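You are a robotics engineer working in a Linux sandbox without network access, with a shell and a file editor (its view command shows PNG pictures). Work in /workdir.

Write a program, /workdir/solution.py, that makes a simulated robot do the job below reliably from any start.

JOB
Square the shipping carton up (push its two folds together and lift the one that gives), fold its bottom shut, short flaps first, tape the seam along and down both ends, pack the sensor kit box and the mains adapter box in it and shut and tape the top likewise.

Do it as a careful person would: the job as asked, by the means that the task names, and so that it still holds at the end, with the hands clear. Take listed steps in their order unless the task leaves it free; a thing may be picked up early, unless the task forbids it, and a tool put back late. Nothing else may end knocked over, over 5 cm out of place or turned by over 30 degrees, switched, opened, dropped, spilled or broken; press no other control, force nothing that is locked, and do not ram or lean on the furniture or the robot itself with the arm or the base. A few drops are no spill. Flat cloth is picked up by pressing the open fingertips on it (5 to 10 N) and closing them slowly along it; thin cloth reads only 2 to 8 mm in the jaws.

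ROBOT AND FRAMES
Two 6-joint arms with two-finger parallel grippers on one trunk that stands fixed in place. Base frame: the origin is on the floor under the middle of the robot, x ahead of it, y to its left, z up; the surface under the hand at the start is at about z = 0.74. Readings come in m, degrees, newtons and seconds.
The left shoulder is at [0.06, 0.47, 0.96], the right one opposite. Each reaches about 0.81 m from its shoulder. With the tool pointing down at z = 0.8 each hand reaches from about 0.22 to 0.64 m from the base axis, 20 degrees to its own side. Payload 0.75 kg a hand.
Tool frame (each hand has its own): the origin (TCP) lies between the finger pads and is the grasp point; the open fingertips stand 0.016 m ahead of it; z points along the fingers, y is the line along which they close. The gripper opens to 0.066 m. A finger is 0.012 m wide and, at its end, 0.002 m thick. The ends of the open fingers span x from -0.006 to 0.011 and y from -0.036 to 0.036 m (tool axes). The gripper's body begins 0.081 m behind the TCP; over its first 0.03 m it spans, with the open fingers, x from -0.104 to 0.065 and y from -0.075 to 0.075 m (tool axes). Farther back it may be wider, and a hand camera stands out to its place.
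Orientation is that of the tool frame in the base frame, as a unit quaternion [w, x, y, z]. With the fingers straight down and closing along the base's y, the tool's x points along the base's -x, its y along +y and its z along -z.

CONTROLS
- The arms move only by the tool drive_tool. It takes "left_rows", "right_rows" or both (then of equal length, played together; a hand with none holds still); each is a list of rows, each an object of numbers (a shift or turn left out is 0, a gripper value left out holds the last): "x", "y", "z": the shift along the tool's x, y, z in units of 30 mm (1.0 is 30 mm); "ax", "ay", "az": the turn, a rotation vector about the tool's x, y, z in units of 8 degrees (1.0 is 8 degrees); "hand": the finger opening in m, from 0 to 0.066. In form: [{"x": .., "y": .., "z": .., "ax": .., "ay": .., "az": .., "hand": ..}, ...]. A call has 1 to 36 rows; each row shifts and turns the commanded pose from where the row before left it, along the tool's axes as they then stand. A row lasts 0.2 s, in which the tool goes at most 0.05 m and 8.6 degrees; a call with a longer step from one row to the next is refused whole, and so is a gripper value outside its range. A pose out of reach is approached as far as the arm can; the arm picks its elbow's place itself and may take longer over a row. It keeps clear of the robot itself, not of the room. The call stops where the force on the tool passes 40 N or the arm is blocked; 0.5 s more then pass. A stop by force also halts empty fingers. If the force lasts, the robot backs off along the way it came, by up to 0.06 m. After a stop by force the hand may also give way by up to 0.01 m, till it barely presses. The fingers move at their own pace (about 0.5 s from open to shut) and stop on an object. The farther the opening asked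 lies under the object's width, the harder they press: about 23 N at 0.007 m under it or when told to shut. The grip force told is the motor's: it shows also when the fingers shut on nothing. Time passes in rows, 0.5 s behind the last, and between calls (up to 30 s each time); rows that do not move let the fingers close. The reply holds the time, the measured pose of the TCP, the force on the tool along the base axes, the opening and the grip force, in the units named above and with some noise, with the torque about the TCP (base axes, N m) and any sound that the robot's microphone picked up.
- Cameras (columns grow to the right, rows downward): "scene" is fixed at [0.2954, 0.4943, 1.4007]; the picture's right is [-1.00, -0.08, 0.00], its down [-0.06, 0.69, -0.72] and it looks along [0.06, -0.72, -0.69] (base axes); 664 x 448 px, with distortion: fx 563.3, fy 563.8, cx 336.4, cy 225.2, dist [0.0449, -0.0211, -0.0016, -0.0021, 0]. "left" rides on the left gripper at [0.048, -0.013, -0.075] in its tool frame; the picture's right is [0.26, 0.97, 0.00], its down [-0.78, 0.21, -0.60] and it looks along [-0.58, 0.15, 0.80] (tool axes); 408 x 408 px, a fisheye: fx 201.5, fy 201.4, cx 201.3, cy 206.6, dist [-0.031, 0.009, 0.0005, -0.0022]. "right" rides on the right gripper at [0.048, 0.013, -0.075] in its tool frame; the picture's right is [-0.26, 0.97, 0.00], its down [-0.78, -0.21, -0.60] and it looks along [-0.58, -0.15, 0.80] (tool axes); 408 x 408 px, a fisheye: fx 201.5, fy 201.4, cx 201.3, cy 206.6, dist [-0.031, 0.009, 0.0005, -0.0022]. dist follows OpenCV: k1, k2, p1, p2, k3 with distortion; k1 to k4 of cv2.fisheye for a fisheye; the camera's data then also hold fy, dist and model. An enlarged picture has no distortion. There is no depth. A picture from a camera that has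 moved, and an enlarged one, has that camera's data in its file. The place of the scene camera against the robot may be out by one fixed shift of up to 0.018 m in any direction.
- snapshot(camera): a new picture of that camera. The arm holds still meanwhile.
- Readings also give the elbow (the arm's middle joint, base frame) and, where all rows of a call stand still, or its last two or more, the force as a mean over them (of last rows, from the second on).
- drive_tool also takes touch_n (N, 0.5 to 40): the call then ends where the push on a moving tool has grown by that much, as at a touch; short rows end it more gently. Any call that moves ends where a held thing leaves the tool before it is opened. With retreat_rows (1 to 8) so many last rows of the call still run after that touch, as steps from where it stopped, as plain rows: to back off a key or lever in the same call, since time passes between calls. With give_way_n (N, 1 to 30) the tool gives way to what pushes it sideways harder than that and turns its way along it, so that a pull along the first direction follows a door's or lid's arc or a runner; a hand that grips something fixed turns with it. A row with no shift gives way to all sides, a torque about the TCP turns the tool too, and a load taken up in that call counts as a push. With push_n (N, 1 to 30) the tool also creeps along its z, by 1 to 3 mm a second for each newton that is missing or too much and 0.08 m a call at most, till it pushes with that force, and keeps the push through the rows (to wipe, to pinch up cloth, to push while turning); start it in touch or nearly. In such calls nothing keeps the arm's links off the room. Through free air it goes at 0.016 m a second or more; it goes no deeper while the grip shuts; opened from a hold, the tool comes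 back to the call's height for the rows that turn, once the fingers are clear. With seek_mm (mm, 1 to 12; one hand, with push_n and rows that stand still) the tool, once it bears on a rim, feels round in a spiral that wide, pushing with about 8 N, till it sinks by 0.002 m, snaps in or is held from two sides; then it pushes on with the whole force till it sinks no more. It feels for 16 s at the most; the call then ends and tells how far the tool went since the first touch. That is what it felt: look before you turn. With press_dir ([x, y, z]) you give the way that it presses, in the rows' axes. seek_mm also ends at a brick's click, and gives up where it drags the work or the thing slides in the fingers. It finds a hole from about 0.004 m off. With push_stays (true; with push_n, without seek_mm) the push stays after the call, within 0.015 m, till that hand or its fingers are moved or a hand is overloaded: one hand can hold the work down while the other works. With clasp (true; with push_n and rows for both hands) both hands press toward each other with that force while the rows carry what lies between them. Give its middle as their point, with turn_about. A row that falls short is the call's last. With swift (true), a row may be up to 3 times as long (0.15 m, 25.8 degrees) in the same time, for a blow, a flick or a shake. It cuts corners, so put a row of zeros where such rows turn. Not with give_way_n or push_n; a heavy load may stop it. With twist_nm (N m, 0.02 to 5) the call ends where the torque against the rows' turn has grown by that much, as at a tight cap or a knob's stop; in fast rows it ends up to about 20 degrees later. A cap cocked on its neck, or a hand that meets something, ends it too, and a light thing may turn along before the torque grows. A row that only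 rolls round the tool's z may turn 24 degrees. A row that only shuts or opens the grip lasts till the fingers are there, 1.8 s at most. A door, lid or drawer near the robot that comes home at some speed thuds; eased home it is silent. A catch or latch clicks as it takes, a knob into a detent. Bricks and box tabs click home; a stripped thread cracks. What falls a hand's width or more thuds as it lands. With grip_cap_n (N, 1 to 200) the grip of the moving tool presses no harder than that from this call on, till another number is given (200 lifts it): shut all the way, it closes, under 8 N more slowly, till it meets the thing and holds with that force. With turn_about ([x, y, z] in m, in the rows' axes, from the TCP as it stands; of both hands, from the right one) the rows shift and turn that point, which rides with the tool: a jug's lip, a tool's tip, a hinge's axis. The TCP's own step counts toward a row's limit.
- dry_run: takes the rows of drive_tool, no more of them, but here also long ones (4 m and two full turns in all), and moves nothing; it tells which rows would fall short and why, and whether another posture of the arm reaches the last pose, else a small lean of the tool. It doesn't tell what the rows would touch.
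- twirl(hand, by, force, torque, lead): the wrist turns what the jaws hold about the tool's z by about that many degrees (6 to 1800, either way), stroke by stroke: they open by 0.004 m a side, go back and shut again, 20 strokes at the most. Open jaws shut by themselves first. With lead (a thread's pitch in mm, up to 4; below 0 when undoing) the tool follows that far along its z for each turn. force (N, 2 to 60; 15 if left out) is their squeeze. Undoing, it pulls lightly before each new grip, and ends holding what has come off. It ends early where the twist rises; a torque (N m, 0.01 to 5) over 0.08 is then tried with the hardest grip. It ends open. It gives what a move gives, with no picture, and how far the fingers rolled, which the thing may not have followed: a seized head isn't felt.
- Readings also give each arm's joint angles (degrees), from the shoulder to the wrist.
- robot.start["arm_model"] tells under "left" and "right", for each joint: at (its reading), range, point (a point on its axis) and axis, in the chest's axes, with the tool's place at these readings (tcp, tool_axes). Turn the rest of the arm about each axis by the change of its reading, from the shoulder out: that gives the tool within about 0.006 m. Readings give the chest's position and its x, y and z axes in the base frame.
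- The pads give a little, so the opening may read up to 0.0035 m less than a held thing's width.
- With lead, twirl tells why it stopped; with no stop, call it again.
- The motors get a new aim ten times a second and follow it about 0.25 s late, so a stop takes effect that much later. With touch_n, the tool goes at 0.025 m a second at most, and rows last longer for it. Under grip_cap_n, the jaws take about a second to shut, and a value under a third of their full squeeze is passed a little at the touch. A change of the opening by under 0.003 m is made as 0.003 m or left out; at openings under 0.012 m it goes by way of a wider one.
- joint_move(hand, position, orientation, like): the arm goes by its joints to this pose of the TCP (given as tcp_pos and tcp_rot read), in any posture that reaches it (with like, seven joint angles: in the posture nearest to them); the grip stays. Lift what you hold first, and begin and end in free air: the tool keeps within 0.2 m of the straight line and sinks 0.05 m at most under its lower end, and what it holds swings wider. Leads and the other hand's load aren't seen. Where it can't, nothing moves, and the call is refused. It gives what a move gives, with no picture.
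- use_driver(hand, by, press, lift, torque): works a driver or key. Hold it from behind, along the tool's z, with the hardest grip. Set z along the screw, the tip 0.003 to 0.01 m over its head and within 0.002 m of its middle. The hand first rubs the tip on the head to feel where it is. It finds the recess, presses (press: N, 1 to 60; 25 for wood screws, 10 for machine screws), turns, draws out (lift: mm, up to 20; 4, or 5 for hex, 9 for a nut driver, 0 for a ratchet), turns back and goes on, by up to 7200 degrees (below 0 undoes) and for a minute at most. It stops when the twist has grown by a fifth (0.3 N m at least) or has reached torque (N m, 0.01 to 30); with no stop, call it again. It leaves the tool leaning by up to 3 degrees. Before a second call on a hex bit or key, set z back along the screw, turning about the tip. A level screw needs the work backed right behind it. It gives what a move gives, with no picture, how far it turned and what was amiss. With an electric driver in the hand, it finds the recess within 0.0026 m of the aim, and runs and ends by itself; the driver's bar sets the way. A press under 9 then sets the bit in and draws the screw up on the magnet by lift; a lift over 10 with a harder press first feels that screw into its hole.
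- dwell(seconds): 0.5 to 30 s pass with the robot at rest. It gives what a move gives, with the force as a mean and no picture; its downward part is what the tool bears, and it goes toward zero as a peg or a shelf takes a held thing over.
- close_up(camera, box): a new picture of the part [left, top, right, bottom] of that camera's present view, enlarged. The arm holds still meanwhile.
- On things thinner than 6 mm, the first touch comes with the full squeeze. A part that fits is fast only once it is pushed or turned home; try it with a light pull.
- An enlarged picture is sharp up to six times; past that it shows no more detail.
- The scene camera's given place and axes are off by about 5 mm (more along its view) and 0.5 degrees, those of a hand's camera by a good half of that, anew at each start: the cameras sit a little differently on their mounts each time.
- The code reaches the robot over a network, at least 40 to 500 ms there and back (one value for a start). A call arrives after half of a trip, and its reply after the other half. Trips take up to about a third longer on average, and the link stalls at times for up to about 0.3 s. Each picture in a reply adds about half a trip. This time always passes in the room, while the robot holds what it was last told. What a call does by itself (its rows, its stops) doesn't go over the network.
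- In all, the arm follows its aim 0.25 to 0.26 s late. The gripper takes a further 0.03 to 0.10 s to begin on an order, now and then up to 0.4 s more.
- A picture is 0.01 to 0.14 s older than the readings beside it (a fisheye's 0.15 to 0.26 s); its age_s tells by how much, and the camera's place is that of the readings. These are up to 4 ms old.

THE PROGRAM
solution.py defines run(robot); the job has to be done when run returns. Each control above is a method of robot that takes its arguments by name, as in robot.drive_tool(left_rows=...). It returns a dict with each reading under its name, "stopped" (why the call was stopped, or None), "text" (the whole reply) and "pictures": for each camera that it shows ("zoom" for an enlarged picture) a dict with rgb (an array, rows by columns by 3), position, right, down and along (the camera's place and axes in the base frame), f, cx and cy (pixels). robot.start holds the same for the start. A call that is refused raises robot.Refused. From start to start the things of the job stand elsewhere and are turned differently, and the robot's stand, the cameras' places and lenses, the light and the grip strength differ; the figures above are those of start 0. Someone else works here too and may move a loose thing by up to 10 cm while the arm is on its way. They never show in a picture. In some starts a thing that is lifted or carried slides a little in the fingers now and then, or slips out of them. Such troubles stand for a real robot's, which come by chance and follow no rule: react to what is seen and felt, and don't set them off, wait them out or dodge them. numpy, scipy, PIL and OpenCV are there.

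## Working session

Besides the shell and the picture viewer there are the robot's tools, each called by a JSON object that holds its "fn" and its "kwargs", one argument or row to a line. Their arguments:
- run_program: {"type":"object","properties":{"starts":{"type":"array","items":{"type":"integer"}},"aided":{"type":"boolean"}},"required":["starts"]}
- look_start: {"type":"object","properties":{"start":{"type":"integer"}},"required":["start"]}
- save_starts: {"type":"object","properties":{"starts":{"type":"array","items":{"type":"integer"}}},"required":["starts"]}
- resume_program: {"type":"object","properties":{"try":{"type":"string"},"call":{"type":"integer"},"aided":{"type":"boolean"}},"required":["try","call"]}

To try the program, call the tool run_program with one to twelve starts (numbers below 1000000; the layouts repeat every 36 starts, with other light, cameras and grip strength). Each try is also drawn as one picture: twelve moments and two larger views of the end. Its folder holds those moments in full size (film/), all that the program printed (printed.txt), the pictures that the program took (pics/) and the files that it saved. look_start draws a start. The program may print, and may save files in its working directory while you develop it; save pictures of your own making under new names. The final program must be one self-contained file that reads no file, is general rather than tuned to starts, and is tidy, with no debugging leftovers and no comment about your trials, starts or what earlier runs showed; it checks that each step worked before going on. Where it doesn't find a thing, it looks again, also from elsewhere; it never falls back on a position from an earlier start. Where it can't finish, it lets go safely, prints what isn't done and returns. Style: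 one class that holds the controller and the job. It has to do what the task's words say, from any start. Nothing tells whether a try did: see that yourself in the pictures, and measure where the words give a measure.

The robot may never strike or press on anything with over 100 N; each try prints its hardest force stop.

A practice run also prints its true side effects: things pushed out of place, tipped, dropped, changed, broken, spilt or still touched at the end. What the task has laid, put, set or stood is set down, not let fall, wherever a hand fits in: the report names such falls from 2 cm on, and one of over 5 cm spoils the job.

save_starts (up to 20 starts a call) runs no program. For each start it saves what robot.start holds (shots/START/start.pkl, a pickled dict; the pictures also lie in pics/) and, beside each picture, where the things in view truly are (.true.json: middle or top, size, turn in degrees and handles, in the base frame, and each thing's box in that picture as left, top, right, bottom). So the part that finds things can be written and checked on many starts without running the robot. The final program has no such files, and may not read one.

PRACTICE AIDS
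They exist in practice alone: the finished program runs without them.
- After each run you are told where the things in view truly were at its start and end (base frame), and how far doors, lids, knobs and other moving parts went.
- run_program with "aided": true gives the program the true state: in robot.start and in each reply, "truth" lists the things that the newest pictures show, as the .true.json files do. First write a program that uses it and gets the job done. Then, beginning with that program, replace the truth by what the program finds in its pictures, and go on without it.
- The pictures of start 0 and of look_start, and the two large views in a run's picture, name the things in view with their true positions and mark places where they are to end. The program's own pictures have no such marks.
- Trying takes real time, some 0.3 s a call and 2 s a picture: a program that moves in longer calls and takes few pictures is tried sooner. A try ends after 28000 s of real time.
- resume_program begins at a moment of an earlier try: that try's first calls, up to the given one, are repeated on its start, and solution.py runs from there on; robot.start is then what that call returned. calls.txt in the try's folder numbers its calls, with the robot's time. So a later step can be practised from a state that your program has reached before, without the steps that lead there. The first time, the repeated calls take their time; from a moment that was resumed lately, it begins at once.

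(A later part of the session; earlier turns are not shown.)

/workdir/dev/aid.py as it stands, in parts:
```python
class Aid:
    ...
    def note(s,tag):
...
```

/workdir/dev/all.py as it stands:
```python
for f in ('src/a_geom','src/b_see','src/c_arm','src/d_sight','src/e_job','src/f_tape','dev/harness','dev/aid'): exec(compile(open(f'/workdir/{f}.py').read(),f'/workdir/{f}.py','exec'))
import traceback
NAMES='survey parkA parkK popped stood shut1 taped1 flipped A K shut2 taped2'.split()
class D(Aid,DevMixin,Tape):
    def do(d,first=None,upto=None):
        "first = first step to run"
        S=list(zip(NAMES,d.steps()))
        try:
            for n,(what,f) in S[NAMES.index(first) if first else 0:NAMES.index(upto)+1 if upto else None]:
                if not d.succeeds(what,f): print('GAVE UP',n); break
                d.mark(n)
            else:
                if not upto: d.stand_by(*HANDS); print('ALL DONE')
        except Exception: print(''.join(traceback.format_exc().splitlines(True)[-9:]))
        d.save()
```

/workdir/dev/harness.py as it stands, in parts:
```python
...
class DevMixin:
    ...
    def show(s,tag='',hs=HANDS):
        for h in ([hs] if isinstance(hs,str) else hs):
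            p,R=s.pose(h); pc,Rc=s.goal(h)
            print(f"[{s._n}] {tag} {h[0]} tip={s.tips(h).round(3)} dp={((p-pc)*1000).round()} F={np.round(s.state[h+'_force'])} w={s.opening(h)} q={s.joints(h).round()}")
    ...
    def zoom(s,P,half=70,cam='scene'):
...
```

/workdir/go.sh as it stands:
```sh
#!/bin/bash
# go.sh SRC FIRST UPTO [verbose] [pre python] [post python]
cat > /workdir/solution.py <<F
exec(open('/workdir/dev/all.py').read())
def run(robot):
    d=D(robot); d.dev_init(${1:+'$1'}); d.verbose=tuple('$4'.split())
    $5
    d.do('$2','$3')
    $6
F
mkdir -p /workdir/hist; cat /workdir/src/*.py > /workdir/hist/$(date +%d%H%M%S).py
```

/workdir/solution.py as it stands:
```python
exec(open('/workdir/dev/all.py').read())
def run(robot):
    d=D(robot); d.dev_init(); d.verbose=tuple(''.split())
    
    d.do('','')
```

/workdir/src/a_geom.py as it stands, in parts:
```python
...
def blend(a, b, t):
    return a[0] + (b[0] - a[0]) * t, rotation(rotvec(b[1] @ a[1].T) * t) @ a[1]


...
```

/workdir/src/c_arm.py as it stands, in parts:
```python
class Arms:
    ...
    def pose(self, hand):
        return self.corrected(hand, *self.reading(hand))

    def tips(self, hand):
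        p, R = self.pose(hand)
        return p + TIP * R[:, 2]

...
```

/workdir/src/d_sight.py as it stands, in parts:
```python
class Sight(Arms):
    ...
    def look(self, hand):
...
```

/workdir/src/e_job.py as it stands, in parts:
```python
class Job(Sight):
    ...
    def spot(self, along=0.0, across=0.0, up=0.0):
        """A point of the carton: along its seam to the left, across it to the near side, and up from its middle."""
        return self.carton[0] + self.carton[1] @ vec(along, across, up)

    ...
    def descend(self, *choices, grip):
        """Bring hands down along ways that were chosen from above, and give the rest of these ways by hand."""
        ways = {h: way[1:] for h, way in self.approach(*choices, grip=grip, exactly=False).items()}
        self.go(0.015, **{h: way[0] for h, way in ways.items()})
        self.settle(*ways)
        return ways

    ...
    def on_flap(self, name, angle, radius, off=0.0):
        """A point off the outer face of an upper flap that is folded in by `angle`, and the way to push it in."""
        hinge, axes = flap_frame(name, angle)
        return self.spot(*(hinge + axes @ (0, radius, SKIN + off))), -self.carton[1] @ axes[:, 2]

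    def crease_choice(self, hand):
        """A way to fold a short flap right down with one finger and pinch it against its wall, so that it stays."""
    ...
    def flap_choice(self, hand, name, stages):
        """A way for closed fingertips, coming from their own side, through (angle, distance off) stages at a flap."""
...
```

View /workdir/tmp/m.png

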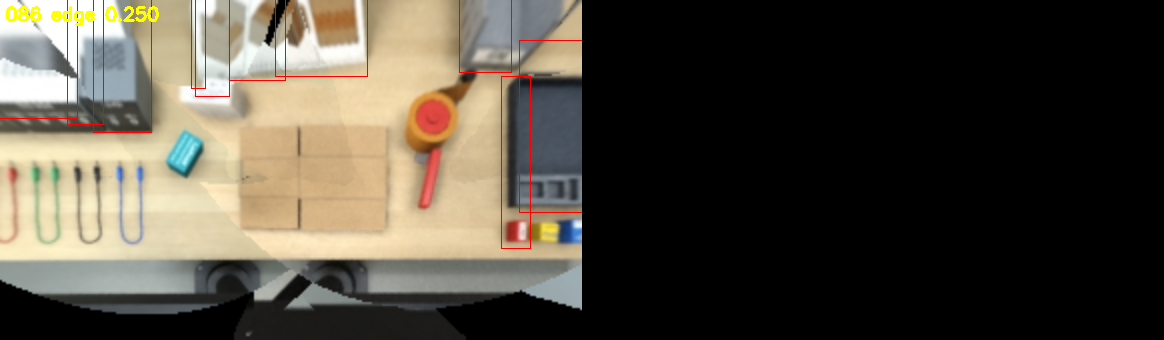

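{"fn": "run_program", "kwargs": {
  "starts": [9],
  "aided": true
}}

```text
start 9: the program ran to its end; ended at 477 s after 210 calls; force stops 0; side effects: pk node is still touched; pk adapter is still touched; picture: runs/087_start9/film.png
truly, at the start (base frame, m): sensor kit box middle [0.631, 0.087, 0.76], turned 86.0 degrees; shipping carton inside top [0.406, -0.058, 0.818], turned -90.0 degrees; mains adapter box middle [0.5, 0.184, 0.76], turned 149.0 degrees; shipping carton back bottom flap middle [0.36, -0.208, 0.751], turned to 0.0 degrees (shut 90.0, open 0.0); shipping carton left bottom flap middle [0.366, -0.028, 0.748], turned to 0.0 degrees (shut 90.0, open 0.0); shipping carton front bottom flap middle [0.361, -0.058, 0.742], turned to 0.0 degrees (shut 90.0, open 0.0); blue patch lead middle [0.363, 0.322, 0.743]; shipping carton right bottom flap middle [0.364, -0.238, 0.744], turned to -0.0 degrees (shut 90.0, open 0.0); shipping carton back wall middle [0.449, -0.209, 0.751], turned to 178.0 degrees (shut 90.0, open 0.0); shipping carton left wall middle [0.45, -0.029, 0.748], turned to 2.0 degrees (shut 90.0, open 0.0); blue patch plug middle [0.472, 0.298, 0.746], turned -90.0 degrees; shipping carton right wall middle [0.449, -0.239, 0.744], turned to 2.0 degrees (shut 90.0, open 0.0); blue patch plug middle [0.472, 0.346, 0.746], turned -90.0 degrees; shipping carton left top flap middle [0.535, -0.029, 0.748], turned to 0.0 degrees (shut 90.0, open 0.0); shipping carton back top flap middle [0.538, -0.209, 0.751], turned to 0.0 degrees (shut 90.0, open 0.0); shipping carton front top flap middle [0.539, -0.059, 0.742], turned to 0.0 degrees (shut 90.0, open 0.0)
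truly, at the end (base frame, m): shipping carton middle [0.449, -0.056, 0.866], turned -50.0 degrees; sensor kit box middle [0.092, -0.022, 0.853], turned 180.0 degrees; shipping carton inside top [0.508, -0.008, 0.911], turned -50.0 degrees; mains adapter box middle [0.105, 0.08, 0.853], turned 60.0 degrees; shipping carton left bottom flap middle [0.453, 0.055, 0.951], turned to -0.4 degrees (shut 90.0, open 0.0); shipping carton right bottom flap middle [0.587, -0.11, 0.951], turned to 1.3 degrees (shut 90.0, open 0.0); shipping carton front bottom flap middle [0.45, -0.056, 0.955], turned to 1.5 degrees (shut 90.0, open 0.0); shipping carton left wall middle [0.453, 0.055, 0.866], turned to 72.0 degrees (shut 90.0, open 0.0); shipping carton right wall middle [0.588, -0.11, 0.866], turned to 72.0 degrees (shut 90.0, open 0.0); shipping carton back bottom flap middle [0.592, 0.001, 0.955], turned to -0.4 degrees (shut 90.0, open 0.0); shipping carton back wall middle [0.591, 0.001, 0.866], turned to 108.0 degrees (shut 90.0, open 0.0); shipping carton left top flap middle [0.453, 0.055, 0.782], turned to 0.0 degrees (shut 90.0, open 0.0); shipping carton right top flap middle [0.588, -0.11, 0.782], turned to 0.0 degrees (shut 90.0, open 0.0); shipping carton front top flap middle [0.449, -0.057, 0.778], turned to -0.7 degrees (shut 90.0, open 0.0); red tape gun middle [0.526, -0.412, 0.769], turned -12.0 degrees; shipping carton back top flap middle [0.591, 0.001, 0.778], turned to 1.1 degrees (shut 90.0, open 0.0)
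truly, parts that move: shipping carton back bottom flap turns from 90 (shut) to 0 (open) degrees: 0 at the start, -0.4 to 0 on the way, -0.4 at the end; shipping carton left bottom flap turns from 90 (shut) to 0 (open) degrees: 0 at the start, -0.4 to 7.8 on the way, -0.4 at the end; shipping carton front bottom flap turns from 90 (shut) to 0 (open) degrees: 0 at the start, -2.7 to 1.6 on the way, 1.5 at the end; shipping carton right bottom flap turns from 90 (shut) to 0 (open) degrees: -0 at the start, -0 to 4.2 on the way, 1.3 at the end; shipping carton back wall turns from 90 (shut) to 0 (open) degrees: 178 at the start, 53.3 to 178 on the way, 108 at the end; shipping carton left wall turns from 90 (shut) to 0 (open) degrees: 2 at the start, 2 to 126.7 on the way, 72 at the end; shipping carton right wall turns from 90 (shut) to 0 (open) degrees: 2 at the start, 2 to 126.7 on the way, 72 at the end; shipping carton left top flap turns from 90 (shut) to 0 (open) degrees: 0 at the start, 0 to 0 on the way, 0 at the end
== MARK survey call 22 t=43.1 real=42
   recheck mains adapter box [  0.4963   0.1872 148.9204] 0.8
   mains  err [-4.  3.] -0.1
== MARK parkA call 40 t=83.3 real=84
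   recheck sensor kit box [ 0.5525  0.0804 85.862 ] 0.84
   sensor err [-5.  2.] -0.1
== MARK parkK call 69 t=146.2 real=166
   recheck flat carton [  0.4346  -0.1416 -75.413 ] 0.67
   flat c err [-1.  2.] 0.1 [ 0.4346 -0.1416] -75
   recheck flat carton [  0.3961  -0.0347 -90.7285] 0.66
   flat c err [-1.  2.] 0.2 [ 0.3961 -0.0347] -91
== MARK lined call 83 t=178.7 real=207
[116] lyi true 396 -16 88 19 0 0 0 0 | guess 0 12 1 | fit -5 -1 0 1 -2 -0 -2 -1 [0.68]
== MARK popped call 116 t=242.8 real=312
[139] inv true 390 1 90 3 0 0 0 0 | guess 0 -1 0 | fit -4 2 0 1 2 -1 -0 -5 [0.67 0.33]
== MARK stood call 139 t=300.9 real=396
[174] inv true 520 -28 129 17 -0 1 2 -0 | guess -134 30 -39 | fit -23 -12 -15 -14 1 -3 3 -3 [225.     0.45]
== MARK near call 174 t=364.7 real=502
Could not fold its bottom shut: the near flap doesn't stay in.
   at call 174 364.7 ['shut', 'require']
[178] inv true 520 -28 129 17 -0 1 2 -0 | guess -23 -12 -15 | fit 2 3 -4 -5 4 -4 4 -2 [150.     0.51]
Could not fold its bottom shut: no hand can reach.
   at call 179 418.6 ['shut', 'carry', 'clasp', 'approach']
[186] inv true 520 -28 129 17 -0 1 2 -0 | guess 2 3 -4 | fit -4 0 -1 0 3 3 3 -7 [0.67 0.67]
Could not fold its bottom shut: no hand can reach.
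   at call 187 435.2 ['shut', 'carry', 'clasp', 'approach']
[194] inv true 520 -28 129 17 -0 1 2 -0 | guess -4 0 -1 | fit -4 3 0 1 3 -1 1 -4 [0.67 0.67]
Could not fold its bottom shut: no hand can reach.
   at call 195 450.6 ['shut', 'carry', 'clasp', 'approach']
[202] inv true 520 -28 129 17 -0 1 2 -0 | guess -4 3 0 | fit -4 0 -0 1 2 3 1 -6 [0.66 0.66]
Could not fold its bottom shut: no hand can reach.
   at call 203 465.7 ['shut', 'carry', 'clasp', 'approach']
[210] inv true 520 -28 129 17 -0 1 2 -0 | guess -4 0 -0 | fit -4 3 -0 1 3 -1 1 -4 [0.67 0.67]
GAVE UP shut1
```

View /workdir/runs/087_start9/film.png

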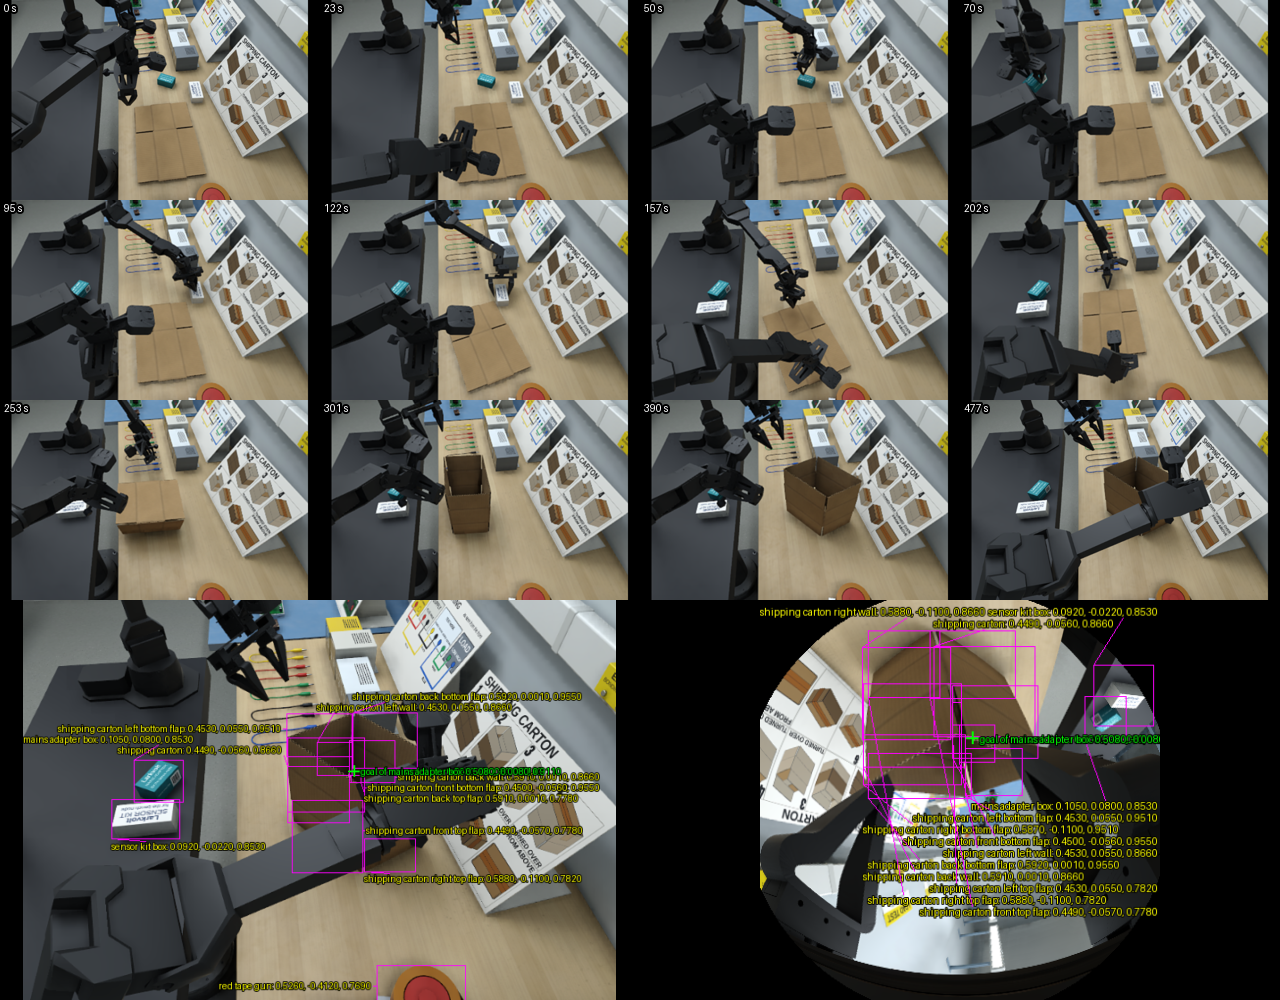

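```bash
cd /workdir; sed -n 138,176p runs/087_start9/calls.txt | tr '\n' ';'
```

```text
138 300.9 s drive_tool;139 301.5 s snapshot;140 304.6 s drive_tool;141 306.4 s drive_tool;142 307.8 s drive_tool;143 309.1 s drive_tool;144 312.1 s drive_tool;145 313.9 s drive_tool;146 315.4 s drive_tool;147 316.7 s drive_tool;148 318.5 s drive_tool;149 319.9 s drive_tool;150 321.3 s drive_tool;151 322.6 s drive_tool;152 324.0 s drive_tool;153 325.4 s drive_tool;154 326.5 s drive_tool;155 328.1 s drive_tool;156 329.7 s drive_tool;157 332.4 s drive_tool;158 336.2 s drive_tool;159 338.1 s drive_tool;160 339.5 s drive_tool;161 340.8 s drive_tool;162 343.0 s drive_tool;163 344.4 s drive_tool;164 345.8 s drive_tool;165 347.1 s drive_tool;166 348.5 s drive_tool;167 350.0 s drive_tool;168 351.3 s drive_tool;169 353.9 s drive_tool;170 356.9 s drive_tool;171 358.9 s drive_tool;172 359.3 s snapshot;173 364.7 s drive_tool;174 365.1 s snapshot;175 390.3 s drive_tool;176 390.8 s snapshot;
```

```bash
cd /workdir && ./go.sh 087 shut1 shut1 "fold short pinched long" "d.succeeds=lambda w,f:(d.fold_short_flaps(),False)[1]"
```

```text
(no output)
```

{"fn": "resume_program", "kwargs": {
  "try": "087_start9",
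  "call": 139,
  "aided": true
}}

```text
start 9: the program ran to its end; ended at 338 s after 25 calls; force stops 0; side effects: pk node is still touched; pk adapter is still touched; pk carton front bottom is still touched; picture: runs/088_start9/film.png
truly, at the start (base frame, m): sensor kit box middle [0.631, 0.087, 0.76], turned 86.0 degrees; shipping carton inside top [0.406, -0.058, 0.818], turned -90.0 degrees; mains adapter box middle [0.5, 0.184, 0.76], turned 149.0 degrees; shipping carton back bottom flap middle [0.36, -0.208, 0.751], turned to 0.0 degrees (shut 90.0, open 0.0); shipping carton left bottom flap middle [0.366, -0.028, 0.748], turned to 0.0 degrees (shut 90.0, open 0.0); shipping carton front bottom flap middle [0.361, -0.058, 0.742], turned to 0.0 degrees (shut 90.0, open 0.0); blue patch lead middle [0.363, 0.322, 0.743]; shipping carton right bottom flap middle [0.364, -0.238, 0.744], turned to -0.0 degrees (shut 90.0, open 0.0); shipping carton back wall middle [0.449, -0.209, 0.751], turned to 178.0 degrees (shut 90.0, open 0.0); shipping carton left wall middle [0.45, -0.029, 0.748], turned to 2.0 degrees (shut 90.0, open 0.0); blue patch plug middle [0.472, 0.298, 0.746], turned -90.0 degrees; shipping carton right wall middle [0.449, -0.239, 0.744], turned to 2.0 degrees (shut 90.0, open 0.0); blue patch plug middle [0.472, 0.346, 0.746], turned -90.0 degrees; shipping carton left top flap middle [0.535, -0.029, 0.748], turned to 0.0 degrees (shut 90.0, open 0.0); shipping carton back top flap middle [0.538, -0.209, 0.751], turned to 0.0 degrees (shut 90.0, open 0.0); shipping carton front top flap middle [0.539, -0.059, 0.742], turned to 0.0 degrees (shut 90.0, open 0.0)
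truly, at the end (base frame, m): shipping carton middle [0.398, -0.045, 0.866], turned -40.0 degrees; sensor kit box middle [0.092, -0.022, 0.853], turned 180.0 degrees; shipping carton inside top [0.447, 0.013, 0.911], turned -40.0 degrees; mains adapter box middle [0.105, 0.08, 0.853], turned 60.0 degrees; shipping carton front bottom flap middle [0.397, -0.046, 0.955], turned to -0.9 degrees (shut 90.0, open 0.0); shipping carton front top flap middle [0.398, -0.046, 0.778], turned to -0.4 degrees (shut 90.0, open 0.0); shipping carton left wall middle [0.391, 0.042, 0.866], turned to 53.0 degrees (shut 90.0, open 0.0); shipping carton right wall middle [0.553, -0.096, 0.866], turned to 53.0 degrees (shut 90.0, open 0.0); shipping carton left bottom flap middle [0.391, 0.043, 0.951], turned to -0.7 degrees (shut 90.0, open 0.0); shipping carton right bottom flap middle [0.553, -0.096, 0.951], turned to 1.0 degrees (shut 90.0, open 0.0); shipping carton back wall middle [0.546, -0.009, 0.866], turned to 127.0 degrees (shut 90.0, open 0.0); shipping carton back bottom flap middle [0.547, -0.008, 0.955], turned to -0.6 degrees (shut 90.0, open 0.0); shipping carton left top flap middle [0.391, 0.042, 0.782], turned to 0.0 degrees (shut 90.0, open 0.0); shipping carton right top flap middle [0.553, -0.096, 0.782], turned to 0.0 degrees (shut 90.0, open 0.0); shipping carton back top flap middle [0.546, -0.009, 0.778], turned to 0.1 degrees (shut 90.0, open 0.0); blue patch plug middle [0.472, 0.298, 0.746], turned -90.0 degrees
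truly, parts that move: shipping carton back bottom flap turns from 90 (shut) to 0 (open) degrees: 0 at the start, -0.6 to 0 on the way, -0.6 at the end; shipping carton left bottom flap turns from 90 (shut) to 0 (open) degrees: 0 at the start, -0.7 to 7.4 on the way, -0.7 at the end; shipping carton front bottom flap turns from 90 (shut) to 0 (open) degrees: 0 at the start, -2.4 to 0.1 on the way, -0.9 at the end; shipping carton right bottom flap turns from 90 (shut) to 0 (open) degrees: -0 at the start, -0 to 3.6 on the way, 1 at the end; shipping carton back wall turns from 90 (shut) to 0 (open) degrees: 178 at the start, 53.3 to 178 on the way, 127 at the end; shipping carton left wall turns from 90 (shut) to 0 (open) degrees: 2 at the start, 2 to 126.7 on the way, 53 at the end; shipping carton right wall turns from 90 (shut) to 0 (open) degrees: 2 at the start, 2 to 126.7 on the way, 53 at the end; shipping carton left top flap turns from 90 (shut) to 0 (open) degrees: 0 at the start, 0 to 0 on the way, 0 at the end
restored stood 300.9 301.5
[148] fold-left 0 wall 85 l1 r0 f0 b0 c=[0.392 0.002 0.866] yaw=91 tilt=90       l dp=[-1.  2. -3.] F=[-4.  5. -1.] w=0.0659 r dp=[ 0. -2. -1.] F=[-5. -4. -0.] w=0.0
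[150] fold-left 1 wall 53 l7 r4 f-2 b-1 c=[ 0.438 -0.002  0.866] yaw=118 tilt=90       l dp=[-3. -3. -3.] F=[-4.  4.  0.] w=0.0659 r dp=[-5.  2. -3.] F=[-6. -4. -0.] w=0.0
[152] fold-left 2 wall 52 l1 r1 f-0 b-1 c=[ 0.462 -0.024  0.867] yaw=141 tilt=90       l dp=[-9. -6. -7.] F=[-4.  5. -1.] w=0.0659 r dp=[-10.   5.  -6.] F=[-4. -4. -0.] w=0.0
[154] fold-left 3 wall 52 l2 r1 f-0 b-1 c=[ 0.468 -0.022  0.866] yaw=141 tilt=90       l dp=[ -5.   1. -10.] F=[-5.  4. -0.] w=0.0659 r dp=[-5. -0. -6.] F=[-4. -3.  2.] w=0.0
[156] fold-left 4 wall 51 l4 r1 f-1 b-1 c=[ 0.474 -0.024  0.866] yaw=141 tilt=90       l dp=[-1.  2. -4.] F=[-4.  6.  5.] w=0.0657 r dp=[-4. -2. -8.] F=[1. 0. 2.] w=0.0
[158] fold-left 5 wall 50 l5 r1 f-1 b-1 c=[ 0.474 -0.025  0.866] yaw=141 tilt=90       l dp=[ 1. -8. 11.] F=[ 0. -1. 18.] w=0.065 r dp=[-3. -2. -9.] F=[-1.  1.  2.] w=0.0
[160] short down wall 51 l1 r1 f-1 b-1 c=[ 0.474 -0.026  0.866] yaw=141 tilt=90       l dp=[ 1. -7. 11.] F=[ 1. -4.  8.] w=0.0659 r dp=[ -4.  -4. -14.] F=[-2.  0.  2.] w=0.0
[162] pinched wall 52 l1 r1 f-1 b-1 c=[ 0.473 -0.026  0.866] yaw=140 tilt=90       l dp=[ 1. -6. 11.] F=[ 1. -1.  8.] w=0.0044 r dp=[ -4.  -4. -15.] F=[-2.  0.  2.] w=0.0
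GAVE UP shut1
```

```bash
cd /workdir && ls hist | tail -40 | tr '\n' ' '; ls old; grep -l "short down\|pinched" runs/0[5-8]*/printed.txt | tr '\n' ' '; ls -la --time-style=full-iso runs/06[0-9]*/printed.txt | awk '{print $7,$9}' | tr '\n' ' '
```

```text
25232607.py 25233127.py 26001232.py 26001634.py 26002002.py 26002335.py 26002712.py 26003109.py 26003601.py 26004303.py 26005025.py 26005716.py 26010225.py 26010915.py 26011933.py 26012510.py 26012826.py 26015315.py 26015408.py 26021130.py dev
src
runs/071_start9/printed.txt runs/072_start9/printed.txt runs/080_start9/printed.txt runs/081_start9/printed.txt runs/088_start9/printed.txt 23:30:00.667869144 runs/060_start9/printed.txt 23:34:48.590355295 runs/061_start9/printed.txt 23:39:02.125331802 runs/062_start9/printed.txt 23:44:13.587137099 runs/063_start9/printed.txt 23:49:00.762892467 runs/064_start9/printed.txt 23:53:43.001145034 runs/065_start9/printed.txt 00:06:28.927354328 runs/066_start9/printed.txt 00:13:40.137791348 runs/067_start9/printed.txt 00:15:44.445282951 runs/068_start9/printed.txt 00:19:17.709970681 runs/069_start9/printed.txt 
```

```bash
cd /workdir && f=hist/26002712.py; a=$(grep -n "# ---- flaps" $f | cut -d: -f1); b=$(grep -n "def splay" $f | cut -d: -f1); sed -n "${a},${b}p" $f; cut -c1-200 runs/072_start9/printed.txt | head -40
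```

```text
    # ---- flaps

    def on_flap(self, name, angle, radius, off=0.0):
        """A point off the outer face of an upper flap that is folded in by `angle`, and the way to push it in."""
        hinge, axes = flap_frame(name, angle)
        return self.spot(*(hinge + axes @ (0, radius, SKIN + off))), -self.carton[1] @ axes[:, 2]

    def crease_choice(self, hand):
        """A way to fold a short flap right down with one finger and pinch it against its wall, so that it stays."""
        t, w = self.carton[1].T[:2]
        out = t * SIDE[hand]
        stages = [(self.flaps[hand], 0.035, 22)] + [(a, 0.002, lean) for a, lean in zip(SHORT_FOLD, (22, 20, 16, 12, 8, 8))]
        ways = []
        for pitch in (72, 64):
            way = []
            for angle, off, lean in stages:
                R = rotation(np.cross(Z, out) * np.radians(lean)) @ aim(bearing(-w), pitch)
                finger = R[:, 1] * np.sign(R[:, 1] @ out) * 0.034
                way.append(tips_at(self.on_flap(hand, angle, 0.045, off)[0] - w * 0.035 + finger, R))
            pinch = tips_at(self.spot(SIDE[hand] * (LONG - 0.002), -0.035, LOW_HINGE - 0.024), R)
            ways.append(way + [pinch, (pinch[0] + Z * 0.07 + out * 0.015, R), (pinch[0] + Z * 0.13 + out * 0.06, R)])
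        return self.on_carton(hand, ways, 0.066, [1, 0.8])

    def flap_choice(self, hand, name, stages, shift, radius=0.056):
        """A way for closed fingertips, coming from their own side, through (angle, distance off) stages at a flap."""
        t = self.carton[1][:, 0]
        points = [self.on_flap(name, angle, radius, off)[0] + shift for angle, off in stages]
        attitudes = list(product((0, 15, -15), (52, 44, 62))) if name in ("near", "far") else list(product((0, 12, -12), (42, 34)))
        rolls = (0,) if name in ("near", "far") else (90, -90)
        ways = [[tips_at(p, aim(bearing(-SIDE[hand] * t) + swing, pitch, roll)) for p in points]
                for swing, pitch in attitudes for roll in rolls]
        return self.on_carton(hand, ways, 0, [0.97 ** k for k in range(len(ways))])

    def fold(self, ways, names, angles, force=3.0):
        """Go on through the hands' ways, each hand pushing its flap in through its row of angles."""
        for k in range(len(next(iter(angles.values())))):
            self.go(0.01, push={h: force * self.on_flap(names[h], min(angles[h][k], 90), 0)[1] for h in names},
                    **{h: ways[h][k + 1] for h in names})

    def fold_short_flaps(self, packed):
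        """Fold the short flaps in. Over the boxes the right one can't be creased, so its hand goes on holding it."""
        w = self.carton[1][:, 1]
        creasing = HANDS[:1] if packed else HANDS
        angles = {h: SHORT_FOLD if h in creasing else (0, 25, 50, 75, 90, 98) for h in HANDS}
        ways = {}
        for h in HANDS:
            stages = [(self.flaps[h], 0.035)] + [(a, 0.001) for a in angles[h]]
            choice = self.crease_choice(h) if h in creasing else self.flap_choice(h, h, stages, -0.035 * w, 0.042)
            ways.update(self.approach(choice, grip=0.066 * (h in creasing)))
        self.fold(ways, {h: h for h in HANDS}, angles, 4)
        self.note("short down")
        self.go(0.01, push={h: np.zeros(3) for h in creasing}, **{h: ways[h][-3] for h in creasing})
        self.grip(**{h: 0.004 for h in creasing})
        self.note("pinched")
        self.grip(**{h: 0.066 for h in creasing})
        self.go(0.02, **{h: ways[h][-2:] for h in creasing})
        self.place_carton(self.stance, *self.place, left=100, right=100)

    def long_flap_choice(self, hand):
        name = "near" if hand == "left" else "far"
        angles = np.linspace(min(self.flaps[name], 20), 93, 7)
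        stages = [(angles[0], 0.03)] + [(a, 0.003) for a in angles] + [(65, 0.004), (40, 0.015), (25, 0.05)]
        return name, angles, self.flap_choice(hand, name, stages, self.carton[1][:, 0] * SIDE[hand] * 0.014)

    def fold_long_flaps(self, packed):
        """Fold the long flaps down. They spring back halfway, where they still keep the short ones in."""
        ways = {}
        for hands in (["left"], ["right"]) if packed else (HANDS,):
            if hands == ["right"]:
                self.shift(0.015, right=0.03 * Z - 0.07 * self.carton[1][:, 0])
            names, angles, choices = zip(*map(self.long_flap_choice, hands))
            ways.update(self.approach(*choices, grip=0))
            self.fold(ways, dict(zip(hands, names)), dict(zip(hands, angles)))
            self.place_carton(self.stance, *self.place, **dict.fromkeys(names, 90))
            self.note("long down")
        self.go(0.012, push={h: np.zeros(3) for h in HANDS}, **{h: ways[h][-3:] for h in HANDS})
        self.place_carton(self.stance, *self.place, near=48, far=48)
        self.see_carton()

    def splay_long_flaps(self):
restored stood 378.0 378.4
== MARK centred call 197 t=378.4 real=0
[213] short down wall 87 l127 r128 f-2 b-2 c=[0.395 0.002 0.866] yaw=88 tilt=90       l dp=[-2.  1. -2.] F=[ 0. -1.  6.] w=0.0657 r dp=[ 0. -0. -1.] F=[1. 0. 5.] w=0.0659
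[216] pinched wall 90 l172 r172 f-1 b-1 c=[0.397 0.001 0.866] yaw=88 tilt=90       l dp=[-0.  1.  1.] F=[-1. -1. -1.] w=0.0063 r dp=[ 3. -1.  1.] F=[3. 4. 1.] w=0.0065
[232] long down wall 87 l98 r98 f-1 b-2 c=[0.316 0.022 0.865] yaw=85 tilt=89       l dp=[ 3. -2. 14.] F=[-3.  3. 18.] w=0.0 r dp=[ 9. -1. 18.] F=[ 6.  3. 15.] w=0.0
[242] carton inverted true [0.314 0.022] [85.  3. 98. 98. -1.  1.] guess- [ 70. -20.   5.  -3.   2.   2.  49.  47.] fit- [ 68. -27.   4.   1.   3.   5.  52.  37.] 0.21
    USING TRUTH
== MARK shut1 call 242 t=454.3 real=75
   station [  0.39  -0.12 125.  ] 8
[261] carton inverted true [ 0.391 -0.12 ] [125.   2.  98.  98.  -1.   1.] guess- [-1.  0. -0. -2.  1.  1.  0.  0.] fit- [-1.  3.  0.  1. -2.  1.  0. -0.] 0.73
== MARK carried1 call 261 t=495.3 real=127
   recheck tape gun [  0.433   -0.4096 -12.4443] 0.86
   tape g err [ 2. -1.] -0.4
   in hand [-2.0955  0.095   0.239  -0.2795 -0.2404 -0.0019] 0.9
== MARK gun1 call 274 t=520.5 real=155
```

```bash
cd /workdir && cat > tmp/x.py <<'E'
def probe(s):
    angles = {"left": SHORT_FOLD, "right": (0, 25, 50, 75, 95, 116)}
    stages = [(s.flaps["right"], 0.035)] + [(a, 0.001) for a in angles["right"]]
    ways = s.descend(s.crease_choice("left"), grip=0.066)
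    ways.update(s.descend(s.flap_choice("right", "right", stages), grip=0))
    s.show('before'); print(s.pose('right')[1].round(2))
    s.go(0.01, **{h: ways[h][1] for h in HANDS})
    for t in (0,0.15,0.3,0.45,0.6):
        s.go(0.01, push={h: 2*t*s.on_flap(h,25*t,0)[1] for h in HANDS}, **{h: blend(ways[h][1],ways[h][2],t) for h in HANDS})
        s.note('fold'); print('    ',s.T('left wall')['centre'],s.T('right wall')['centre'],s.tips('left').round(3),s.tips('right').round(3))
        s.zoom(s.spot(0,0,0.08),90)
    s.look('right'); s.look('left')
E
./go.sh 087 shut1 shut1 "fold short pinched long" "exec(open('/workdir/tmp/x.py').read(),globals()); d.succeeds=lambda w,f:(probe(d),False)[1]"
```

```text
(no output)
```

{"fn": "resume_program", "kwargs": {
  "try": "087_start9",
  "call": 139,
  "aided": true
}}

```text
start 9: the program ran to its end; ended at 333 s after 27 calls; force stops 0; side effects: pk carton right bottom is still touched; pk node is still touched; pk adapter is still touched; pk carton left bottom is still touched; picture: runs/089_start9/film.png
truly, at the start (base frame, m): sensor kit box middle [0.631, 0.087, 0.76], turned 86.0 degrees; shipping carton inside top [0.406, -0.058, 0.818], turned -90.0 degrees; mains adapter box middle [0.5, 0.184, 0.76], turned 149.0 degrees; shipping carton back bottom flap middle [0.36, -0.208, 0.751], turned to 0.0 degrees (shut 90.0, open 0.0); shipping carton left bottom flap middle [0.366, -0.028, 0.748], turned to 0.0 degrees (shut 90.0, open 0.0); shipping carton front bottom flap middle [0.361, -0.058, 0.742], turned to 0.0 degrees (shut 90.0, open 0.0); blue patch lead middle [0.363, 0.322, 0.743]; shipping carton right bottom flap middle [0.364, -0.238, 0.744], turned to -0.0 degrees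 (shut 90.0, open 0.0); shipping carton back wall middle [0.449, -0.209, 0.751], turned to 178.0 degrees (shut 90.0, open 0.0); shipping carton left wall middle [0.45, -0.029, 0.748], turned to 2.0 degrees (shut 90.0, open 0.0); blue patch plug middle [0.472, 0.298, 0.746], turned -90.0 degrees; shipping carton right wall middle [0.449, -0.239, 0.744], turned to 2.0 degrees (shut 90.0, open 0.0); blue patch plug middle [0.472, 0.346, 0.746], turned -90.0 degrees; shipping carton left top flap middle [0.535, -0.029, 0.748], turned to 0.0 degrees (shut 90.0, open 0.0); shipping carton back top flap middle [0.538, -0.209, 0.751], turned to 0.0 degrees (shut 90.0, open 0.0); shipping carton front top flap middle [0.539, -0.059, 0.742], turned to 0.0 degrees (shut 90.0, open 0.0)
truly, at the end (base frame, m): shipping carton middle [0.352, 0.007, 0.866], turned -68.0 degrees; sensor kit box middle [0.092, -0.022, 0.853], turned 180.0 degrees; shipping carton inside top [0.423, 0.036, 0.911], turned -68.0 degrees; mains adapter box middle [0.105, 0.08, 0.853], turned 60.0 degrees; shipping carton right bottom flap middle [0.466, -0.098, 0.951], turned to 2.8 degrees (shut 90.0, open 0.0); shipping carton left bottom flap middle [0.389, 0.096, 0.951], turned to 6.2 degrees (shut 90.0, open 0.0); shipping carton left wall middle [0.39, 0.1, 0.866], turned to 62.4 degrees (shut 90.0, open 0.0); shipping carton right wall middle [0.466, -0.099, 0.866], turned to 62.4 degrees (shut 90.0, open 0.0); shipping carton back bottom flap middle [0.504, -0.007, 0.955], turned to 0.0 degrees (shut 90.0, open 0.0); shipping carton front bottom flap middle [0.351, 0.007, 0.955], turned to -0.6 degrees (shut 90.0, open 0.0); shipping carton back wall middle [0.504, -0.007, 0.866], turned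 to 117.6 degrees (shut 90.0, open 0.0); shipping carton left top flap middle [0.39, 0.1, 0.782], turned to 0.0 degrees (shut 90.0, open 0.0); shipping carton right top flap middle [0.466, -0.099, 0.782], turned to 0.0 degrees (shut 90.0, open 0.0); shipping carton back top flap middle [0.504, -0.007, 0.778], turned to 0.7 degrees (shut 90.0, open 0.0); shipping carton front top flap middle [0.351, 0.007, 0.778], turned to -0.3 degrees (shut 90.0, open 0.0); blue patch plug middle [0.472, 0.298, 0.746], turned -90.0 degrees
truly, parts that move: shipping carton back bottom flap turns from 90 (shut) to 0 (open) degrees: 0 at the start, 0 to 0 on the way, 0 at the end; shipping carton left bottom flap turns from 90 (shut) to 0 (open) degrees: 0 at the start, 0 to 6.2 on the way, 6.2 at the end; shipping carton front bottom flap turns from 90 (shut) to 0 (open) degrees: 0 at the start, -0.6 to 0.1 on the way, -0.6 at the end; shipping carton right bottom flap turns from 90 (shut) to 0 (open) degrees: -0 at the start, -0 to 2.8 on the way, 2.8 at the end; shipping carton back wall turns from 90 (shut) to 0 (open) degrees: 178 at the start, 93.3 to 178 on the way, 117.6 at the end; shipping carton left wall turns from 90 (shut) to 0 (open) degrees: 2 at the start, 2 to 86.7 on the way, 62.4 at the end; shipping carton right wall turns from 90 (shut) to 0 (open) degrees: 2 at the start, 2 to 86.7 on the way, 62.4 at the end; shipping carton left top flap turns from 90 (shut) to 0 (open) degrees: 0 at the start, 0 to 0 on the way, 0 at the end
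restored stood 300.9 301.5
[147] before l tip=[0.421 0.175 0.949] dp=[ 1. -2.  3.] F=[ 0.  0. -2.] w=0.0659 q=[ 37.   5. 107.   9.  40.  35.]
[147] before r tip=[ 0.421 -0.142  0.953] dp=[-0. -0. -0.] F=[ 0.  0. -3.] w=0.0 q=[ 25.  15. 103.  56.  55.  -7.]
[[-1.   -0.   -0.  ]
 [-0.01  0.67  0.74]
 [-0.    0.74 -0.67]]
[150] fold wall 85 l2 r1 f0 b0 c=[0.393 0.002 0.866] yaw=92 tilt=90       l dp=[-0.  0.  1.] F=[-4.  5. -2.] w=0.0659 r dp=[ 0. -1. -1.] F=[-4. -3.  0.] w=0.0
     [0.39, 0.109, 0.866] [0.396, -0.105, 0.866] [0.42  0.145 0.945] [ 0.422 -0.108  0.953]
[154] fold wall 81 l4 r2 f0 b0 c=[0.4   0.003 0.866] yaw=96 tilt=90       l dp=[-1.  0.  1.] F=[-4.  5. -0.] w=0.0659 r dp=[ 0. -2. -1.] F=[-5. -3.  1.] w=0.0
     [0.39, 0.109, 0.866] [0.411, -0.104, 0.866] [0.42  0.143 0.946] [ 0.422 -0.106  0.953]
[157] fold wall 75 l5 r3 f0 b0 c=[0.412 0.002 0.866] yaw=101 tilt=90       l dp=[-0. -0.  2.] F=[-4.  6. -0.] w=0.0657 r dp=[ 0. -2. -1.] F=[-4. -5.  1.] w=0.0
     [0.391, 0.106, 0.866] [0.433, -0.103, 0.866] [0.42  0.14  0.945] [ 0.422 -0.103  0.952]
[160] fold wall 68 l6 r3 f0 b0 c=[0.42  0.001 0.866] yaw=107 tilt=90       l dp=[-1. -2.  1.] F=[-3.  6. -1.] w=0.0657 r dp=[-1. -1. -1.] F=[-4. -5.  0.] w=0.0
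     [0.39, 0.103, 0.866] [0.451, -0.101, 0.866] [0.42  0.135 0.945] [ 0.421 -0.1    0.952]
[163] fold wall 63 l6 r3 f-0 b0 c=[0.428 0.    0.866] yaw=111 tilt=90       l dp=[-2. -2.  1.] F=[-3.  5. -1.] w=0.0659 r dp=[-2.  0. -1.] F=[-5. -5. -0.] w=0.0
     [0.39, 0.1, 0.866] [0.465, -0.1, 0.866] [0.419 0.132 0.945] [ 0.42  -0.096  0.952]
GAVE UP shut1
```

```bash
cd /workdir && f=hist/26005716.py; a=$(grep -n "def flap_choice" $f | cut -d: -f1); b=$(grep -n "def splay" $f | cut -d: -f1); sed -n "${a},${b}p" $f; grep -h "long down\|fold-near\|MARK shut1" -A1 runs/07[3-8]_start9/printed.txt | cut -c1-220 | head -40
```

```text
    def flap_choice(self, hand, name, stages):
        """A way for closed fingertips, coming from their own side, through (angle, distance off) stages at a flap."""
        t, w = self.carton[1].T[:2]
        if name in HANDS:
            points = [self.on_flap(name, angle, 0.042, off)[0] - 0.035 * w for angle, off in stages]
        else:
            points = [self.on_flap(name, angle, 0.056, off)[0] + SIDE[hand] * t * np.interp(angle, (-40, 0, 70), (0, -0.012, 0.004))
                      for angle, off in stages]
        attitudes = list(product((0, 15, -15), (52, 44, 62))) if name in ("near", "far") else list(product((0, 12, -12), (42, 34)))
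        rolls = (0,) if name in ("near", "far") else (90, -90)
        ways = [[tips_at(p, aim(bearing(-SIDE[hand] * t) + swing, pitch, roll)) for p in points]
                for swing, pitch in attitudes for roll in rolls]
        return self.from_above(hand, ways, 0, [0.97 ** k for k in range(len(ways))])

    def fold(self, ways, names, angles, force=3.0):
        """Go on through the hands' ways, each hand pushing its flap in through its row of angles."""
        for k in range(len(next(iter(angles.values())))):
            self.go(0.01, push={h: force * self.on_flap(names[h], min(angles[h][k], 90), 0)[1] for h in names},
                    **{h: ways[h][k + 1] for h in names})
            self.note(f"fold-{list(names.values())[0]} {k}")

    def fold_short_flaps(self, packed):
        """Fold the short flaps in. Over the boxes the right one can't be creased, so its hand goes on holding it."""
        creasing = HANDS[:1] if packed else HANDS
        angles = {h: SHORT_FOLD if h in creasing else (0, 25, 50, 75, 90, 98) for h in HANDS}
        ways = {}
        for h in HANDS:
            stages = [(self.flaps[h], 0.035)] + [(a, 0.001) for a in angles[h]]
            choice = self.crease_choice(h) if h in creasing else self.flap_choice(h, h, stages)
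            ways.update(self.descend(choice, grip=0.066 * (h in creasing)))
        self.fold(ways, {h: h for h in HANDS}, angles, 4)
        self.note("short down")
        self.go(0.01, push={h: np.zeros(3) for h in creasing}, **{h: ways[h][-3] for h in creasing})
        self.grip(**{h: 0.004 for h in creasing})
        self.note("pinched")
        self.grip(**{h: 0.066 for h in creasing})
        self.go(0.02, **{h: ways[h][-2:] for h in creasing})
        self.place_carton(self.stance, *self.place, left=104, right=104)
        if not packed:
            self.see_carton()

    def long_flap_choice(self, hand):
        name = "near" if hand == "left" else "far"
        angles = np.linspace(min(self.flaps[name], 20), 93, 7)
        stages = [(angles[0], 0.03)] + [(a, 0.003) for a in angles] + [(65, 0.004), (40, 0.015), (25, 0.05)]
        return name, angles, self.flap_choice(hand, name, stages)

    def fold_long_flaps(self, packed):
        """Fold the long flaps down. They spring back halfway, where they still keep the short ones in."""
        ways = {}
        for hands in (["left"], ["right"]) if packed else (HANDS,):
            if hands == ["right"]:
                self.shift(0.015, right=0.03 * Z - 0.07 * self.carton[1][:, 0])
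            names, angles, choices = zip(*map(self.long_flap_choice, hands))
            ways.update(self.descend(*choices, grip=0))
            self.fold(ways, dict(zip(hands, names)), dict(zip(hands, angles)))
            self.place_carton(self.stance, *self.place, **dict.fromkeys(names, 90))
            self.note("long down")
        self.go(0.012, push={h: np.zeros(3) for h in HANDS}, **{h: ways[h][-3:] for h in HANDS})
        self.place_carton(self.stance, *self.place, near=48, far=48)
        self.see_carton()

    def splay_long_flaps(self):
[220] fold-near 0 wall 87 l101 r101 f0 b-2 c=[ 0.44  -0.019  0.866] yaw=106 tilt=90       l dp=[15.  6.  2.] F=[-4.  5. -1.] w=0.0 r dp=[-17.  11.   1.] F=[8. 7. 0.] w=0.0
[222] fold-near 1 wall 87 l99 r99 f1 b-2 c=[ 0.45  -0.022  0.866] yaw=102 tilt=90       l dp=[14.  6.  0.] F=[-4.  4.  0.] w=0.0 r dp=[-16.  10.  -1.] F=[8. 7. 1.] w=0.0
[224] fold-near 2 wall 87 l97 r97 f2 b-1 c=[ 0.462 -0.024  0.866] yaw=99 tilt=90       l dp=[12.  7. -1.] F=[-4.  4.  1.] w=0.0 r dp=[-14.   8.  -3.] F=[6. 6. 1.] w=0.0
[226] fold-near 3 wall 87 l96 r96 f1 b-1 c=[ 0.465 -0.033  0.866] yaw=94 tilt=90       l dp=[ 9.  5. -3.] F=[-5.  5.  0.] w=0.0 r dp=[-10.   5.  -3.] F=[6. 6. 0.] w=0.0
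[228] fold-near 4 wall 87 l96 r96 f0 b-1 c=[ 0.462 -0.041  0.866] yaw=88 tilt=90       l dp=[ 5.  3. -2.] F=[-5.  4.  2.] w=0.0 r dp=[-6.  2. -3.] F=[ 7.  5. -0.] w=0.0
[230] fold-near 5 wall 88 l96 r96 f0 b-1 c=[ 0.462 -0.048  0.866] yaw=86 tilt=90       l dp=[ 3. -0. 11.] F=[-7.  7. 14.] w=0.0 r dp=[ 2. -1.  3.] F=[10.  6.  2.] w=0.0
[232] fold-near 6 wall 87 l96 r96 f-1 b-1 c=[ 0.466 -0.048  0.866] yaw=85 tilt=90       l dp=[ 6. -2. 26.] F=[-5.  7. 22.] w=0.0 r dp=[10. -2. 18.] F=[ 7.  0. 15.] w=0.0
[240] carton inverted true [ 0.464 -0.048] [85.  3. 96. 96. -1. -1.] guess- [-80.  51.   5.  -3.   4.   4.  49.  49.] fit- [-89.  51.   1.  -0.   3.   5.  49.  35.] 0.24
--
== MARK shut1 call 240 t=449.1 real=94
--
[226] fold-near 0 wall 92 l96 r96 f10 b9 c=[0.395 0.002 0.866] yaw=79 tilt=90       l dp=[8. 4. 1.] F=[-6.  7.  0.] w=0.0 r dp=[-5.  3. -0.] F=[12.  5.  1.] w=0.0
[228] fold-near 1 wall 92 l96 r96 f16 b14 c=[ 0.395 -0.001  0.866] yaw=75 tilt=90       l dp=[6. 4. 0.] F=[-7.  6.  2.] w=0.0 r dp=[ 0. -4. -1.] F=[12.  4.  1.] w=0.0
[230] fold-near 2 wall 91 l94 r94 f23 b18 c=[ 0.396 -0.005  0.866] yaw=73 tilt=90       l dp=[-1.  1.  2.] F=[-9.  6.  5.] w=0.0 r dp=[10. -9.  1.] F=[15.  3.  2.] w=0.0
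[232] fold-near 3 wall 90 l94 r94 f45 b23 c=[ 0.39  -0.005  0.866] yaw=73 tilt=90       l dp=[-4. -2.  2.] F=[-9.  5.  4.] w=0.0 r dp=[ 13. -11.   8.] F=[12.  2.  4.] w=0.0
[234] fold-near 4 wall 89 l94 r94 f61 b45 c=[ 0.389 -0.005  0.866] yaw=73 tilt=90       l dp=[-6. -4.  2.] F=[-8.  3.  6.] w=0.0 r dp=[ 9. -7. 11.] F=[9. 2. 6.] w=0.0
[236] fold-near 5 wall 89 l94 r94 f79 b66 c=[ 0.389 -0.005  0.866] yaw=73 tilt=90       l dp=[-7. -6.  3.] F=[-4.  2.  6.] w=0.0 r dp=[ 7. -5. 11.] F=[8. 4. 6.] w=0.0
[238] fold-near 6 wall 89 l94 r94 f91 b89 c=[ 0.39  -0.005  0.866] yaw=73 tilt=90       l dp=[-7. -6.  7.] F=[-2. -1. 11.] w=0.0 r dp=[ 7. -4. 10.] F=[5. 2. 7.] w=0.0
[239] long down wall 89 l94 r94 f91 b89 c=[ 0.39  -0.005  0.866] yaw=73 tilt=90       l dp=[-7. -6.  7.] F=[-2. -1. 11.] w=0.0 r dp=[ 7. -4. 10.] F=[5. 2. 7.] w=0.0
[244] carton inverted true [ 0.39  -0.001] [74.  2. 94. 94. 49. 47.] guess- [-0.  3. 16. -2. 14. 14. -1.  1.] fit- [-1.  1.  1.  1.  7. 12. -5. -0.] 0.7
--
== MARK shut1 call 244 t=450.1 real=93
   station [  0.39  -0.12 125.  ] 8
--
[234] long down wall 89 l94 r98 f90 b91 c=[ 0.393 -0.006  0.866] yaw=80 tilt=90       l dp=[-10. -10.   7.] F=[-0. -6.  7.] w=0.0 r dp=[0. 4. 9.] F=[ 3.  1. 20.] w=0.0
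[239] carton inverted true [ 0.409 -0.001] [81.  3. 94. 95. 47. 50.] guess- [-19.   2.   8.  -3.  14.  13.   1.  -2.] fit- [-3.  1.  0.  1. 14. 11. -4. -1.] 0.74
== MARK shut1 call 239 t=447.6 real=51
   station [  0.39  -0.15 125.  ] 8
```

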